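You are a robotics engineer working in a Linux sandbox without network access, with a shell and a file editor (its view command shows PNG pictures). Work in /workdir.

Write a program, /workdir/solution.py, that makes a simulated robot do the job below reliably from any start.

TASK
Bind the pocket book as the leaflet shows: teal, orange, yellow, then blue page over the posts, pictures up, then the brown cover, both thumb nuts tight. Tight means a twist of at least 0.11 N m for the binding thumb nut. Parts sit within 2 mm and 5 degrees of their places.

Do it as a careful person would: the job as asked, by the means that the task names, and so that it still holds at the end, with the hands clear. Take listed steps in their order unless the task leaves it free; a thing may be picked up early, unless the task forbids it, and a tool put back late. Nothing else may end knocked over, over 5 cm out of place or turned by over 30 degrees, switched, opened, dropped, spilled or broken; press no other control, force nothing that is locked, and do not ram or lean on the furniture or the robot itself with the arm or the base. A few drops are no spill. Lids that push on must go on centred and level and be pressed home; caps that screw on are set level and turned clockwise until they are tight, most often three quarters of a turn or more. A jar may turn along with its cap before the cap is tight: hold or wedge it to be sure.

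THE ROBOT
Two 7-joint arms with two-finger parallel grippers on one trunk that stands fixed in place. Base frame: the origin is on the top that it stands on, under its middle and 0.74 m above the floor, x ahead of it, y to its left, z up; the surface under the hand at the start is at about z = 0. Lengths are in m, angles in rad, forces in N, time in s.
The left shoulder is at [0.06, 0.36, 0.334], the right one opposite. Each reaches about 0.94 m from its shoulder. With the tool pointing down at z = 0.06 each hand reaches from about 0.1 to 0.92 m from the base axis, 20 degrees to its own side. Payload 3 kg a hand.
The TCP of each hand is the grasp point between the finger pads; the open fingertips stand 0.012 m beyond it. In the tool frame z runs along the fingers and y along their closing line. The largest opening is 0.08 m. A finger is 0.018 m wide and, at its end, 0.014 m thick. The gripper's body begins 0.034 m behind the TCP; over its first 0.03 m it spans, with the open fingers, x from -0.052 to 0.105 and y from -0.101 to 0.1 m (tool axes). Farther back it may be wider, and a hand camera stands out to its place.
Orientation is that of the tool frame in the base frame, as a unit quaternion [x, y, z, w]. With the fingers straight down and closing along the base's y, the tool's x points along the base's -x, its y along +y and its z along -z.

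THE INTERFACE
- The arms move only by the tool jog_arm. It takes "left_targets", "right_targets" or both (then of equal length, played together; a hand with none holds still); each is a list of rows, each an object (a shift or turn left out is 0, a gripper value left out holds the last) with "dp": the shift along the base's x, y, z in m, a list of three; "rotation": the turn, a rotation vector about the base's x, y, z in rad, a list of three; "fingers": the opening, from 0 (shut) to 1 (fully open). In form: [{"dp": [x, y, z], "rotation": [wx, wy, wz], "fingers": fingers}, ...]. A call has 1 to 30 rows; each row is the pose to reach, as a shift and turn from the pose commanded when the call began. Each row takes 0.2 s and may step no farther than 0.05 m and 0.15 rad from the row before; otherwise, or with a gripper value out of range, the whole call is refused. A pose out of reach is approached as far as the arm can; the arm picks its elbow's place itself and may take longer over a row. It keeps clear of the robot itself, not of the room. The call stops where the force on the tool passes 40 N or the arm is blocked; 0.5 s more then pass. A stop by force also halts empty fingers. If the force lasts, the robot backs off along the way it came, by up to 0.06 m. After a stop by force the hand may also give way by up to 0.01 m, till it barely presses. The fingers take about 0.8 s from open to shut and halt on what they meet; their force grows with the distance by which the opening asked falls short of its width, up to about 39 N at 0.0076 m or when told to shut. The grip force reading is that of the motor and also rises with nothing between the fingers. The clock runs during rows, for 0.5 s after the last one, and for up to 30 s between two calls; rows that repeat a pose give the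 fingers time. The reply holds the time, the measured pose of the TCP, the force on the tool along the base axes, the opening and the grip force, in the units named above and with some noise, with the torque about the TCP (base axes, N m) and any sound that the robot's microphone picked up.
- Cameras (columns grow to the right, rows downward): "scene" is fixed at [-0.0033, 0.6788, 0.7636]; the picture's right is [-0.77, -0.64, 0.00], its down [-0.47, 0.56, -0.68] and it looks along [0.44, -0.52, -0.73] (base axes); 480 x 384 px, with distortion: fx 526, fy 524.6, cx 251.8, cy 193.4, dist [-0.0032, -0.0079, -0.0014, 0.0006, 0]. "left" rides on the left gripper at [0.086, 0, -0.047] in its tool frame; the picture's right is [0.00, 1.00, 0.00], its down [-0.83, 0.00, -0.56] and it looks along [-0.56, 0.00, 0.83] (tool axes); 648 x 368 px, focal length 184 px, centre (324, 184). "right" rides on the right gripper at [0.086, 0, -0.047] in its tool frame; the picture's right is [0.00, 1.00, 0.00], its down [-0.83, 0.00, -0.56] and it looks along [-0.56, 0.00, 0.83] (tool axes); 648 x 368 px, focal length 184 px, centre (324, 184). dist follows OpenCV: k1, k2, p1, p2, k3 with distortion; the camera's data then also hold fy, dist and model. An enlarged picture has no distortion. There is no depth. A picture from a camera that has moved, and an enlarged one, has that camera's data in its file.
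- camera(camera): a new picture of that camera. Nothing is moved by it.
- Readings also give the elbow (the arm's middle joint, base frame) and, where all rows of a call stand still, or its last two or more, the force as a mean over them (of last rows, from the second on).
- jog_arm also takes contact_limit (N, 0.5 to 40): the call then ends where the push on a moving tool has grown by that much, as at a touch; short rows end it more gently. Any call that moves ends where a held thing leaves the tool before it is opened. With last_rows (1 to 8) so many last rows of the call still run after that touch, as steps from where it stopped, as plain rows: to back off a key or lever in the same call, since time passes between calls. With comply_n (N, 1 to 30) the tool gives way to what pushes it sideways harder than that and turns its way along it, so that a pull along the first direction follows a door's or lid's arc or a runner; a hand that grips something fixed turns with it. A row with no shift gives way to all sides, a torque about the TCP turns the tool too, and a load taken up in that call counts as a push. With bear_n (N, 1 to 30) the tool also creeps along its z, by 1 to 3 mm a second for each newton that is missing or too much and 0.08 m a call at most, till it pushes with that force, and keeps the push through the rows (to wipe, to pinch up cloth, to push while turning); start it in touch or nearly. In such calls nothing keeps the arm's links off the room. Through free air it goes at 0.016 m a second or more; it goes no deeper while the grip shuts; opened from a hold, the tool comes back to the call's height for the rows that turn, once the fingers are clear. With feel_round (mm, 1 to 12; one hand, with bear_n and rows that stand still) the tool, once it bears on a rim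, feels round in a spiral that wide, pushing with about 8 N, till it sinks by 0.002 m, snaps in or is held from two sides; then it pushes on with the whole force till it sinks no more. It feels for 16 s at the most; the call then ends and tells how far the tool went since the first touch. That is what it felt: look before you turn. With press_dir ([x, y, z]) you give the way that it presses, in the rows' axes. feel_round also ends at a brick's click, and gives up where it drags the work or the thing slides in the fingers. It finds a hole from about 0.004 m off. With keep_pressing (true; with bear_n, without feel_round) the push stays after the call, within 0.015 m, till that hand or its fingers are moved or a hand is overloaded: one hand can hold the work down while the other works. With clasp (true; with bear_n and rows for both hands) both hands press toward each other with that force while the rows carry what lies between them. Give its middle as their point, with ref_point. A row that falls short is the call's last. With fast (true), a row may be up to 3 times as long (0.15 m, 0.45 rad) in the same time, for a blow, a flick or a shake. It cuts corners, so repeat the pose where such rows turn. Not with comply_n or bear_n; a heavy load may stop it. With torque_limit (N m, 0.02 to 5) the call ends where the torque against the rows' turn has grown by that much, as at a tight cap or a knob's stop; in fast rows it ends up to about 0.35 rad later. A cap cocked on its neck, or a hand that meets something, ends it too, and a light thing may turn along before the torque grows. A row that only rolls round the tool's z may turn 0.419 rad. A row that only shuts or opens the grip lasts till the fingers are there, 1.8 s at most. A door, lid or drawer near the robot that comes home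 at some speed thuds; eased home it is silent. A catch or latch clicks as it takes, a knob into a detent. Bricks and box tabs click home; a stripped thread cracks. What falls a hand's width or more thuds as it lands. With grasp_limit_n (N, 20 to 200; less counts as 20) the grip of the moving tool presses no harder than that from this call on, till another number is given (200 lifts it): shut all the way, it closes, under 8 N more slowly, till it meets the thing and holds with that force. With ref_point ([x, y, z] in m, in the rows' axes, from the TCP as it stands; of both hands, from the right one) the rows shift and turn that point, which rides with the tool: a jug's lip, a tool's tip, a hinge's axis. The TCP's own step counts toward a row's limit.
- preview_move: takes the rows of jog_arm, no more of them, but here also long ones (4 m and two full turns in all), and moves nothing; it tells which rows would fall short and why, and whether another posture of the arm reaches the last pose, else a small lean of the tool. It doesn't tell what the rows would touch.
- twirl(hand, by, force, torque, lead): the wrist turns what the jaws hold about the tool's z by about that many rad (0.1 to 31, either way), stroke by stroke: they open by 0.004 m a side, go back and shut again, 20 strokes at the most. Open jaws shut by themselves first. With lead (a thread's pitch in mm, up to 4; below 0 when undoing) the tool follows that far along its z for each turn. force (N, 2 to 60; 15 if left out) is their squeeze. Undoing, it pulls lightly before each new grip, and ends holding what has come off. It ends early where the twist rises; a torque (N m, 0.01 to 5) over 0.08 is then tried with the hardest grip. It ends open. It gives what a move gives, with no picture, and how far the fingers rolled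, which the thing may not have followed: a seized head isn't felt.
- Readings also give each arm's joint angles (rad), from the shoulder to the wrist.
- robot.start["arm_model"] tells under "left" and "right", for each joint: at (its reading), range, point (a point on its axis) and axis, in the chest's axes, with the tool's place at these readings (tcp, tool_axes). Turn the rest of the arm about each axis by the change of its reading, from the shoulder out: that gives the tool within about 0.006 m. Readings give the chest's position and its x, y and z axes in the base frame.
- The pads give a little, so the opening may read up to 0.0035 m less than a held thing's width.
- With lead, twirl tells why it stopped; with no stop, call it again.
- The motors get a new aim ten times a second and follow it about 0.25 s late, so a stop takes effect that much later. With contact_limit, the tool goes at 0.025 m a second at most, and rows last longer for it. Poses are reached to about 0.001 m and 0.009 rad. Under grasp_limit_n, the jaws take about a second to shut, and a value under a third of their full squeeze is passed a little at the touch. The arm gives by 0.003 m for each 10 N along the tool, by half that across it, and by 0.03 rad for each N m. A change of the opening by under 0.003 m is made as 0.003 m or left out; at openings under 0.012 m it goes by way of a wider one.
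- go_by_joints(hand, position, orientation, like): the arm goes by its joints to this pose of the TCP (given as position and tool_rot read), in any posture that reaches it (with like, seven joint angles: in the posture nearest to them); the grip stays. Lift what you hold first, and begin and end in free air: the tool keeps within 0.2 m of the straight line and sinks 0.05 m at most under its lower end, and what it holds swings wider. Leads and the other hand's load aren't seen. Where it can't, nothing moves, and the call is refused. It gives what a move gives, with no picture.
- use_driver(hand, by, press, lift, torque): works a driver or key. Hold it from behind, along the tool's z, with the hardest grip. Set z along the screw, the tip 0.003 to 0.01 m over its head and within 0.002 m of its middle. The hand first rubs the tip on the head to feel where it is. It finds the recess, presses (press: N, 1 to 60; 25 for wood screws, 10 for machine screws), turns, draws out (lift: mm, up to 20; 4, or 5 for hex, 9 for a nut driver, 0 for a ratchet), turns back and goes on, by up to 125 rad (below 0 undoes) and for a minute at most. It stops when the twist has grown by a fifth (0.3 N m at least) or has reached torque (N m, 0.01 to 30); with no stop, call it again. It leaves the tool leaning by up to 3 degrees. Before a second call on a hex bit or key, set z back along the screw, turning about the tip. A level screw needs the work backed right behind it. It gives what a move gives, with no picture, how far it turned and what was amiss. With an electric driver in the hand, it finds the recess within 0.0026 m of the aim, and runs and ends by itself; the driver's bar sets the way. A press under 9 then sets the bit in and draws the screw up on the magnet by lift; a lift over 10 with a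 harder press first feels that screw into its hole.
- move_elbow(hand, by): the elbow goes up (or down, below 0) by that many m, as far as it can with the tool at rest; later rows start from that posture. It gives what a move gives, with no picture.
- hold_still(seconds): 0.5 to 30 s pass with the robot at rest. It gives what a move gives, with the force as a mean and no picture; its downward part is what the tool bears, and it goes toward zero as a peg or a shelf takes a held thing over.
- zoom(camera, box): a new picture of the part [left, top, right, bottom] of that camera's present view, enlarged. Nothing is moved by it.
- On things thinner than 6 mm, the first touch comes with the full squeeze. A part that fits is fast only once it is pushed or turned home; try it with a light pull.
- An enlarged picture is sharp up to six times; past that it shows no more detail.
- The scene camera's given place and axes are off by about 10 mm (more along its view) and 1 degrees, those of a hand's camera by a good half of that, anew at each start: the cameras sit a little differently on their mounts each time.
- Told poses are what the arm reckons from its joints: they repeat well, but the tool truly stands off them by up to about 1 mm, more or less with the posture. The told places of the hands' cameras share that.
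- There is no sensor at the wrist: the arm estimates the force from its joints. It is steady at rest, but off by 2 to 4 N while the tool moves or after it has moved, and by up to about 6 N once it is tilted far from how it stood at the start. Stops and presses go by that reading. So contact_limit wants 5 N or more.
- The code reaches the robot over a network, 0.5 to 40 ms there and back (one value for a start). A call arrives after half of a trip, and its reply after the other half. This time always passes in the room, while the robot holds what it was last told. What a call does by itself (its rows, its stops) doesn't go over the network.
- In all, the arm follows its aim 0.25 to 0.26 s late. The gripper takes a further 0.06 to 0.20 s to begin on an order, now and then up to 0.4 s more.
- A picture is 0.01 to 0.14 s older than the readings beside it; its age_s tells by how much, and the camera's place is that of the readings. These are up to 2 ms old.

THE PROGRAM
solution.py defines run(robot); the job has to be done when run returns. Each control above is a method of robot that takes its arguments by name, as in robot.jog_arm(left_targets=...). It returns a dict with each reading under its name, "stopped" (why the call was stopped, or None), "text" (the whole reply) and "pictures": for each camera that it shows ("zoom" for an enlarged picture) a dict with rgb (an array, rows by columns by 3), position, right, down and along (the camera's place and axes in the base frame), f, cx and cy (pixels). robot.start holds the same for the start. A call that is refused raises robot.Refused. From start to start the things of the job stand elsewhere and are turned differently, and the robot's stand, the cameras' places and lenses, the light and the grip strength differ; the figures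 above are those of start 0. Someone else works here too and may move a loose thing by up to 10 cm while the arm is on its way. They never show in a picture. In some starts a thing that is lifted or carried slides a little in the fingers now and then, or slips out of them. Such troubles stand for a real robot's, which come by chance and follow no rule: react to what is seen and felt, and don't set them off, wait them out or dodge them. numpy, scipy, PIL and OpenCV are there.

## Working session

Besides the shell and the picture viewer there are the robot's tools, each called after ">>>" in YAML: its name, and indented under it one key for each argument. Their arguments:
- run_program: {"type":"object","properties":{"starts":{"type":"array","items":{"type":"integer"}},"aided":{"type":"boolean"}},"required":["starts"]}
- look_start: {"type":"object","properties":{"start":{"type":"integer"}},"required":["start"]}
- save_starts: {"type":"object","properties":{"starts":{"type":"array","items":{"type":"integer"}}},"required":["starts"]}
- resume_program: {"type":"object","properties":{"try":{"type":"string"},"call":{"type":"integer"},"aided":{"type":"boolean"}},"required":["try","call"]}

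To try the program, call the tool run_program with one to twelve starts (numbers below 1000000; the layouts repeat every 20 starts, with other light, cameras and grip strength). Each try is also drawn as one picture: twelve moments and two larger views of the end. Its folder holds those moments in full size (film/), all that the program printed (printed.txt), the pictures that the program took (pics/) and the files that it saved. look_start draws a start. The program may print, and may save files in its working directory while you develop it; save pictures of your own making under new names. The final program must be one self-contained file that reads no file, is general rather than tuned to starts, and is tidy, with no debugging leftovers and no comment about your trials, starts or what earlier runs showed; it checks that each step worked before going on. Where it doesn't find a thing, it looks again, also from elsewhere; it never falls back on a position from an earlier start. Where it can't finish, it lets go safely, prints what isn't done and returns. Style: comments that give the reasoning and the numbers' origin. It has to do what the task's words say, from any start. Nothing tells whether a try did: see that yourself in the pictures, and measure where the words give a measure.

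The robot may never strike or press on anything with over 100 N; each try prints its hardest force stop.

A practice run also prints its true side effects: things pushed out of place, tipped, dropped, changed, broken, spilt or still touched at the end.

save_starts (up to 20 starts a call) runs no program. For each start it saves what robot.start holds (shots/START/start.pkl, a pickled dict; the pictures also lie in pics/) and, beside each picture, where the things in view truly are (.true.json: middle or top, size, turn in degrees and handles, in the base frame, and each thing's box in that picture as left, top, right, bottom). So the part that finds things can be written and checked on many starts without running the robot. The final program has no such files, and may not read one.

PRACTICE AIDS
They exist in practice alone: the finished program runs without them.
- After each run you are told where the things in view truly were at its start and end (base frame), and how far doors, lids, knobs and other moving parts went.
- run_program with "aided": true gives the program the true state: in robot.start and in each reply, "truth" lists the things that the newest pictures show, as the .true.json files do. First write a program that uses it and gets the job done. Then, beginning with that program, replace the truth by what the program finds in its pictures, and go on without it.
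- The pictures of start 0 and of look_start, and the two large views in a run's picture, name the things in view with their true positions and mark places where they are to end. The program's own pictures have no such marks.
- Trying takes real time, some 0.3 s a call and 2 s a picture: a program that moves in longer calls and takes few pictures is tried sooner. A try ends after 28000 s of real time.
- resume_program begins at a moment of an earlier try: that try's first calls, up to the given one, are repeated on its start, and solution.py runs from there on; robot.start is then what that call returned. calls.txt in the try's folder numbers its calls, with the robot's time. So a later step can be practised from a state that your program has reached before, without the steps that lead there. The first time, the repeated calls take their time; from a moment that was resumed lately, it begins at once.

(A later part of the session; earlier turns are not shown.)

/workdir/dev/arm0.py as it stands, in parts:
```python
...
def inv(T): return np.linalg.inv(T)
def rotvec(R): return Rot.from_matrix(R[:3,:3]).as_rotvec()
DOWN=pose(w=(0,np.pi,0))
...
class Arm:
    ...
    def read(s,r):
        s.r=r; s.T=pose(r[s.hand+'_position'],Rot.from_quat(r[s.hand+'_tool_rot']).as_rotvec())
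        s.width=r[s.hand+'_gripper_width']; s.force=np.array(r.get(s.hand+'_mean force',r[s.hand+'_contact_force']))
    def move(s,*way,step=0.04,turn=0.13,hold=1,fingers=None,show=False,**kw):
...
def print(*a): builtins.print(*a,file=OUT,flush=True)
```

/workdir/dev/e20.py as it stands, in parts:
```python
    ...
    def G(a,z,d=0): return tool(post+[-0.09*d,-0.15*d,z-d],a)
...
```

```bash
cd /workdir; ls; ls dev
```

```text
dev
pics
runs
shots
solution.py
start0
arm0.py
coll.py
e10.py
e11.py
e12.py
e13.py
e14.py
e15.py
e16.py
e17.py
e18.py
e19.py
e20.py
e4.py
e5.py
e6.py
e7.py
e8.py
e9.py
kin.py
search.py
search2.py
sheet.py
```

```bash
cd /workdir; cat dev/arm0.py; cat dev/e20.py; cat dev/e18.py
```

```text
import numpy as np, pickle, cv2
from scipy.spatial.transform import Rotation as Rot
np.set_printoptions(precision=2,suppress=True,linewidth=200)

def pose(p=(0,0,0), w=(0,0,0)):
    T=np.eye(4); T[:3,:3]=Rot.from_rotvec(w).as_matrix(); T[:3,3]=p; return T
def inv(T): return np.linalg.inv(T)
def rotvec(R): return Rot.from_matrix(R[:3,:3]).as_rotvec()
DOWN=pose(w=(0,np.pi,0))
def tool(p,yaw=0.0,tilt=0.0): return pose(p,(0,0,yaw))@pose(w=(0,tilt,0))@DOWN
MOUNT=np.eye(4); MOUNT[:3,:3]=np.array([[0,1,0],[-0.8268,0,-0.5625],[-0.5625,0,0.8268]]).T; MOUNT[:3,3]=[0.0858,0,-0.0473]
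LOG=[]
class Arm:
    def __init__(s,robot,hand):
        s.robot,s.hand=robot,hand; s.read(robot.start); s.cmd=s.T.copy()
    def read(s,r):
        s.r=r; s.T=pose(r[s.hand+'_position'],Rot.from_quat(r[s.hand+'_tool_rot']).as_rotvec())
        s.width=r[s.hand+'_gripper_width']; s.force=np.array(r.get(s.hand+'_mean force',r[s.hand+'_contact_force']))
    def move(s,*way,step=0.04,turn=0.13,hold=1,fingers=None,show=False,**kw):
        rows=[]; a=s.cmd
        for b in way:
            d=b[:3,3]-a[:3,3]; w=rotvec(b@inv(a))
            n=int(max(1,np.ceil(np.linalg.norm(d)/step),np.ceil(np.linalg.norm(w)/turn)))
            for i in range(1,n+1):
                T=pose(w=w*i/n)@a; T[:3,3]=a[:3,3]+d*i/n; rows.append(T)
            a=b
        rows+=[a]*hold
        for k in range(0,len(rows),30):
            part=rows[k:k+30]
            t=[dict(dp=(T[:3,3]-s.cmd[:3,3]).tolist(),rotation=rotvec(T@inv(s.cmd)).tolist()) for T in part]
            if fingers is not None: t[0]['fingers']=fingers
            s.read(s.robot.jog_arm(**{s.hand+'_targets':t},**kw))
            if s.r['stopped'] or 'bear_n' in kw:
                P=np.array([T[:3,3] for T in [s.cmd]+part]); 
                s.cmd=s.T.copy(); break
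            s.cmd=part[-1].copy()
        if show or s.r['stopped']: print(s.hand,'at',s.T[:3,3]*1000,'err',(s.T[:3,3]-a[:3,3])*1000,rotvec(s.T@inv(a))*1000,'F',s.force,'Tq',s.r[s.hand+'_torque'],'w',s.width,s.r[s.hand+'_grasp_force'],s.r['stopped'],'t',s.r['clock'])
        return s.r
    def shift(s,d,**kw): return s.move(pose(d)@s.cmd,**kw)
    def look(s,pt,rad,tag):
        q=(inv(s.T@MOUNT)@np.r_[pt,1])[:3]
        u=324+183.7*q[0]/q[2]; v=184+183.7*q[1]/q[2]; h=max(31,183.7*rad/q[2])
        box=[int(max(0,u-h)),int(max(0,v-h)),int(min(648,u+h)),int(min(368,v+h))]
        try: z=s.robot.zoom(camera=s.hand,box=box)
        except s.robot.Refused as e: print('refused',tag,box,e); return
        LOG.append((tag,s.hand,z['pictures']['zoom'],s.T.copy(),z.get('truth')))
    def snap(s,tag):
        z=s.robot.camera(camera=s.hand); LOG.append((tag,s.hand,z['pictures'][s.hand],s.T.copy(),z.get('truth')))
def truth(r,name): return [t for t in r['truth'] if name in t['name']]
import builtins
OUT=open('dbg.txt','w')
def print(*a): builtins.print(*a,file=OUT,flush=True)
def run(robot):
    R=Arm(robot,'right')
    post=np.array([0.3583,0.1408,0.0])
    def nut(r): return min(truth(r,'nut'),key=lambda t:np.hypot(*(np.array(t['centre'])-post)[:2]))
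    def book(): return truth(R.r,'back')[0]['yaw']
    def st(A):
        r=A.r; n=nut(r); b=truth(r,'back')[0]
        return 'p %s F %s Tq %5.2f rel %d book %d'%(A.T[:3,3]*1000,A.force,r[A.hand+'_torque'][2],(n['yaw']-b['yaw'])%360,b['yaw'])
    Z=0.0575
    def G(a,z,d=0): return tool(post+[-0.09*d,-0.15*d,z-d],a)
    R.move(G(4.0,Z),turn=0.4); R.move(R.cmd,fingers=0,grasp_limit_n=200)
    R.move(G(4.0,Z,0.003)); R.move(G(2.3,Z,0.003),turn=0.4); print('run',st(R))
    R.move(G(2.3,Z)); R.move(R.cmd,fingers=0.42)
    for k,(d,s) in enumerate([(0.005,0.3)]*3+[(0.0065,0.3)]*4+[(0.008,0.3)]*3+[(0.008,0.15)]*3):
        a=2.3+0.1*(k%3)
        R.move(G(a,Z),turn=0.4); R.move(R.cmd,fingers=0); f0=R.force[2]; b0=book()
        R.move(G(a,Z,d)); n0=R.force[2]-f0
        R.move(G(a-s,Z,d)); n1=R.force[2]-f0
        print(k,d,s,'N %.1f -> %.1f'%(n0,n1),st(R))
        z=R.T[2,3]; back=np.radians(-91-book())
        R.move(G(a-s,z+0.0003)); R.move(G(a-s+back,z+0.0003)); R.move(R.cmd,fingers=0.42)
    print(st(R))
def run(robot):
    R=Arm(robot,'right'); L=Arm(robot,'left')
    post=np.array([0.2822,0.1421,0.0])
    def nut(r): return min(truth(r,'nut'),key=lambda t:np.hypot(*(np.array(t['centre'])-post)[:2]))
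    def st(A):
        r=A.r; n=nut(r); b=truth(r,'back')[0]
        return 'p %s F %s Tq %.2f w %s nz %s rel %d book %d'%(A.T[:3,3]*1000,A.force,r[A.hand+'_torque'][2],A.width,n['centre'][2],(n['yaw']-b['yaw'])%360,b['yaw'])
    R.shift([0,0,0.05]); p=R.cmd[:3,3].copy()
    R.move(tool(p,2.5),tool([0.28,0.1,0.11],1.2),tool([0.204,0.047,0.07],0),fingers=0.6)
    R.move(tool([0.204,0.047,0.018],0),contact_limit=10,show=True)
    R.move(R.cmd,fingers=0,grasp_limit_n=200,show=True)
    R.move(tool([0.204,0.047,0.08],0),tool(post+[0,0,0.075],0),show=True)
    R.move(tool(post+[0,0,0.059],0),contact_limit=6,show=True); print(st(R))
    z=0.0615
    def roll(a,b,z0,z1):
        n=int(np.ceil(abs(b-a)/0.41)); W=[tool(post+[0,0,z0+(z1-z0)*min(1,(i+1)/2)],a+(b-a)*(i+1)/n) for i in range(n)]
        R.move(*W,turn=0.42)
    roll(0,-0.4,z,z-0.002)
    for k in range(7):
        R.move(tool(post+[0,0,z],-0.4),fingers=0.42)
        roll(-0.4,4.0,z,z)
        R.move(R.cmd,fingers=0)
        z-=0.00056; roll(4.0,-0.4,z,z-0.0025); print(k,st(R))
    R.move(tool(post+[0,0,z],-0.4),fingers=0.42)
    pickle.dump(LOG,open('log.pkl','wb'))
```

```bash
cd /workdir; python3 - <<'E'
s=open('dev/e20.py').read()
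s=s.replace("R.move(G(4.0,Z),turn=0.4); R.move(R.cmd,fingers=0,grasp_limit_n=200)","y0=rotvec(R.T@inv(DOWN))[2]; print('y0',y0,R.T[:3,3],R.width); y0=y0%(2*np.pi) if y0<-0.6 else y0; R.move(G(y0,Z)); R.move(G((y0+4)/2,Z),G(4.0,Z),turn=0.4); R.move(R.cmd,fingers=0,grasp_limit_n=200)")
open('dev/e20.py','w').write(s)
E
cat dev/arm0.py dev/e20.py > solution.py; ls runs; tail -5 runs/011_start9/calls.txt | cut -c1-200
```

```text
002_start0
003_start0
004_start0
005_start0
006_start0
007_start1
007_start12
007_start15
007_start17
007_start18
007_start19
007_start6
007_start7
008_start10
008_start13
008_start3
008_start9
009_start9
010_start9
011_start9
012_start9
013_start9
014_start9
015_start9
016_start9
017_start9
018_start9
019_start9
020_start9
021_start9
022_start9
85 147.5 s jog_arm
86 150.4 s jog_arm
87 150.4 s zoom
88 151.6 s jog_arm
89 153.6 s jog_arm
```

>>> resume_program:
  try: "011_start9"
  call: 84
  aided: true

```text
start 9: the program ran to its end; ended at 252 s after 98 calls; force stops 0; side effects: none; picture: runs/023_start9/film.png
truly, at the start (base frame, m): back cover with posts middle [0.32, 0.125, 0.033], turned -90.0 degrees; teal tabbed page middle [0.32, 0.307, 0.019], turned -90.0 degrees; orange tabbed page middle [0.32, -0.065, 0.019], turned -90.0 degrees; yellow tabbed page middle [0.32, 0.391, 0.019], turned -90.0 degrees; blue tabbed page middle [0.32, 0.019, 0.019], turned -90.0 degrees; brown front cover middle [0.32, 0.227, 0.019], turned -90.0 degrees; binding thumb nut middle [0.204, 0.047, 0.007], turned 68.0 degrees; binding thumb nut middle [0.379, -0.17, 0.016], turned 178.0 degrees; binding leaflet middle [0.618, 0.116, 0.133], turned -88.0 degrees; binding project board middle [0.32, 0.125, 0.01], turned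 -90.0 degrees
truly, at the end (base frame, m): back cover with posts middle [0.321, 0.125, 0.033], turned -91.0 degrees; teal tabbed page middle [0.32, 0.121, 0.024], turned -91.0 degrees; orange tabbed page middle [0.32, 0.121, 0.027], turned -91.0 degrees; yellow tabbed page middle [0.32, 0.121, 0.03], turned -91.0 degrees; blue tabbed page middle [0.321, 0.121, 0.033], turned -91.0 degrees; brown front cover middle [0.321, 0.125, 0.037], turned -91.0 degrees; binding thumb nut middle [0.204, 0.047, 0.007], turned 68.0 degrees; binding thumb nut middle [0.359, 0.141, 0.046], turned 134.0 degrees; binding project board middle [0.32, 0.126, 0.01], turned -90.0 degrees; binding leaflet middle [0.618, 0.116, 0.133], turned -88.0 degrees
```

```bash
cd /workdir; cat runs/023_start9/dbg.txt
```

```text
y0 -2.0809794457652284 [0.36 0.14 0.05] 0.0338
run p [358.1 140.4  57.4] F [ 0.3 -2.8  4.1] Tq -0.15 rel 265 book -91
0 0.005 0.3 N 9.9 -> 10.6 p [357.8 142.3  57.3] F [0.  0.  8.9] Tq -0.04 rel 254 book -95
1 0.005 0.3 N 12.0 -> 10.7 p [358.6 140.6  58. ] F [ 0.3 -1.2  9.3] Tq -0.13 rel 238 book -92
2 0.005 0.3 N 11.5 -> 6.6 p [358.5 141.7  56.7] F [ 0.6 -0.8  5.9] Tq  0.16 rel 237 book -96
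3 0.0065 0.3 N 15.8 -> 10.7 p [357.7 141.7  56.4] F [0.  6.  7.6] Tq -0.10 rel 233 book -99
4 0.0065 0.3 N 16.1 -> 11.9 p [358.5 141.7  56.3] F [-0.2  0.2  9.7] Tq  0.06 rel 231 book -93
5 0.0065 0.3 N 13.3 -> 10.2 p [358.3 141.2  55.9] F [-3.2 -4.2  9.3] Tq -0.08 rel 231 book -92
6 0.0065 0.3 N 13.7 -> 11.9 p [359.1 141.6  56.4] F [ 1.  -0.2 10.1] Tq  0.02 rel 231 book -99
7 0.008 0.3 N 18.1 -> 12.0 p [358.4 141.4  55.3] F [-2.7 -1.8 11.1] Tq  0.07 rel 229 book -91
8 0.008 0.3 N 15.7 -> 10.8 p [358.7 141.   54.9] F [-2.  -1.8  9.6] Tq -0.16 rel 230 book -92
9 0.008 0.3 N 17.9 -> 12.4 p [358.3 141.9  55.8] F [ 0.9  0.1 11.4] Tq -0.06 rel 225 book -92
10 0.008 0.15 N 17.8 -> 11.5 p [358.6 141.4  55.9] F [-1.7  0.7  9.1] Tq -0.03 rel 226 book -92
11 0.008 0.15 N 17.8 -> 16.1 p [358.3 141.   56.4] F [ 0.3 -3.3 13.1] Tq  0.12 rel 225 book -91
12 0.008 0.15 N 18.0 -> 16.8 p [358.6 141.   56.2] F [-1.5 -3.7 14.4] Tq -0.08 rel 225 book -91
p [358.6 141.   56.2] F [-0.46 -0.87 -0.71] Tq -0.10 rel 225 book -91
```

```bash
cd /workdir
python3 - <<'E'
import pickle,cv2,numpy as np
L=pickle.load(open('runs/007_start1/log.pkl','rb'))
for t in L: print(t[0],t[1],t[2]['rgb'].shape,round(t[2]['f'],1),t[2]['cx'],t[2]['cy'],np.round(t[3][:3,3],3),[k for k in t[2].keys()] if t is L[0] else '')
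ims=[t[2]['rgb'] for t in L]
while len(ims)%3: ims.append(ims[0]*0)
S=np.vstack([np.hstack([cv2.rotate(i,cv2.ROTATE_180) for i in ims[k:k+3]]) for k in range(0,len(ims),3)])
cv2.imwrite('/tmp/s.png',S[...,::-1])
print(L[0][4])
E
```

```text
surveyR left (368, 648, 3) 367.3 600.0 268.0 [0.444 0.099 0.32 ] ['position', 'right', 'down', 'along', 'f', 'cx', 'cy', 'age_s', 'rgb']
surveyL left (368, 648, 3) 367.3 48.0 268.0 [0.444 0.099 0.32 ] 
calL left (368, 648, 3) 367.3 324.0 186.0 [0.335 0.133 0.096] 
calL left (368, 648, 3) 369.3 326.0 185.0 [0.373 0.138 0.079] 
calL left (368, 648, 3) 367.3 326.0 186.0 [0.365 0.179 0.095] 
calL left (368, 648, 3) 367.3 324.0 186.0 [0.337 0.162 0.105] 
surveyN right (368, 648, 3) 274.7 324.0 245.3 [ 0.4  -0.12  0.25] 
nutTop right (368, 648, 3) 925.8 326.5 186.5 [0.231 0.008 0.072] 
nutSide right (368, 648, 3) 925.8 326.5 186.5 [ 0.216 -0.024  0.086] 
nutTop right (368, 648, 3) 925.8 326.5 181.5 [ 0.481 -0.097  0.069] 
nutSide right (368, 648, 3) 913.3 321.5 189.0 [ 0.452 -0.116  0.084] 
[{'name': 'back cover with posts', 'centre': [0.32, 0.175, 0.033], 'size': [0.052, 0.12, 0.027], 'yaw': -90.0, 'tilt': 0, 'foot_top_z': [0.019, 0.047]}, {'name': 'teal tabbed page', 'centre': [0.32, 0.357, 0.019], 'size': [0.06, 0.12, 0.003], 'yaw': -90.0, 'tilt': 0, 'foot_top_z': [0.017, 0.02]}, {'name': 'orange tabbed page', 'centre': [0.32, -0.015, 0.019], 'size': [0.06, 0.12, 0.003], 'yaw': -90.0, 'tilt': 0, 'foot_top_z': [0.017, 0.02]}, {'name': 'yellow tabbed page', 'centre': [0.32, 0.441, 0.019], 'size': [0.06, 0.12, 0.003], 'yaw': -90.0, 'tilt': 0, 'foot_top_z': [0.017, 0.02]}, {'name': 'blue tabbed page', 'centre': [0.32, 0.069, 0.019], 'size': [0.06, 0.12, 0.003], 'yaw': -90.0, 'tilt': 0, 'foot_top_z': [0.017, 0.02]}, {'name': 'brown front cover',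 'centre': [0.32, 0.277, 0.019], 'size': [0.052, 0.12, 0.004], 'yaw': -90.0, 'tilt': 0, 'foot_top_z': [0.017, 0.021]}, {'name': 'binding thumb nut', 'centre': [0.212, -0.032, 0.01], 'size': [0.022, 0.022, 0.014], 'yaw': 151.0, 'tilt': 51, 'foot_top_z': [-0.005, 0.025]}, {'name': 'binding thumb nut', 'centre': [0.444, -0.12, 0.007], 'size': [0.022, 0.022, 0.014], 'yaw': -135.0, 'tilt': 0, 'foot_top_z': [0.0, 0.014]}, {'name': 'binding leaflet', 'centre': [0.604, 0.131, 0.133], 'size': [0.42, 0.193, 0.265], 'yaw': -86.0, 'tilt': 0, 'foot_top_z': [0.0, 0.265]}, {'name': 'binding project board', 'centre': [0.32, 0.175, 0.01], 'size': [0.62, 0.2, 0.019], 'yaw': -90.0, 'tilt': 0, 'foot_top_z': [0.0, 0.019]}]
```

View /tmp/s.png

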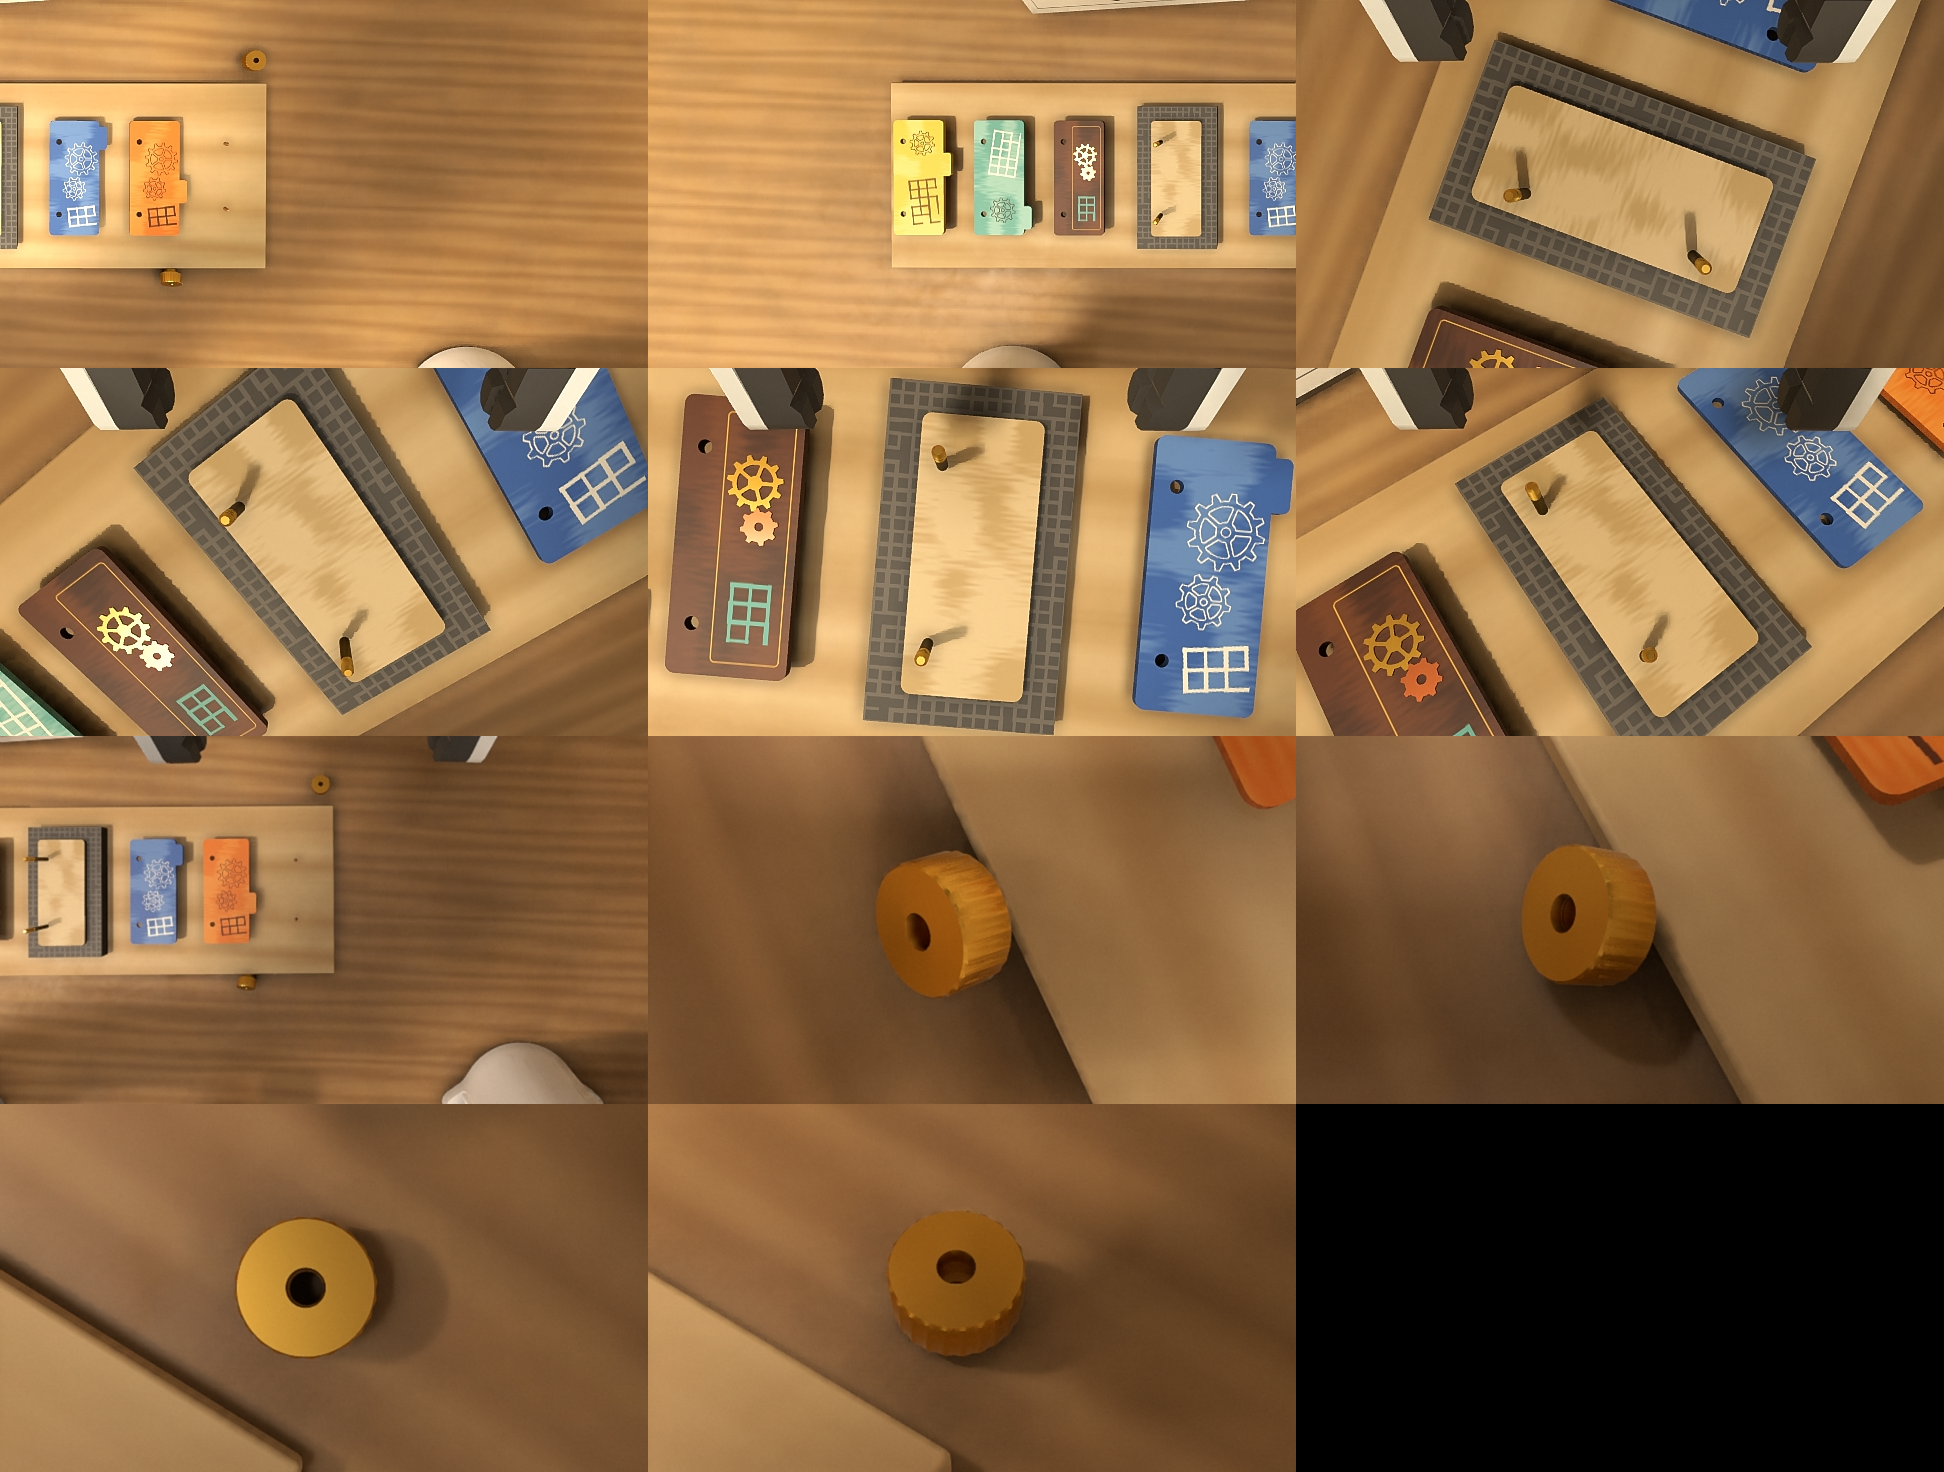

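```bash
cd /workdir; python3 - <<'E'
import pickle,cv2,numpy as np
ims=[]
for s in (15,17,19,6,7,12,18):
    L=pickle.load(open(f'runs/007_start{s}/log.pkl','rb'))
    a=[t for t in L if t[0]=='surveyR'][0][2]['rgb']; b=[t for t in L if t[0]=='surveyL'][0][2]['rgb']
    w=np.hstack([cv2.rotate(b,cv2.ROTATE_180)[:,:600],cv2.rotate(a,cv2.ROTATE_180)[:,48:]])[:,150:1100]
    ims.append(w)
ims.append(ims[0]*0)
S=np.vstack([np.hstack(ims[k:k+2]) for k in range(0,8,2)])
cv2.imwrite('/tmp/s.png',S[...,::-1])
E
```

```text
(no output)
```

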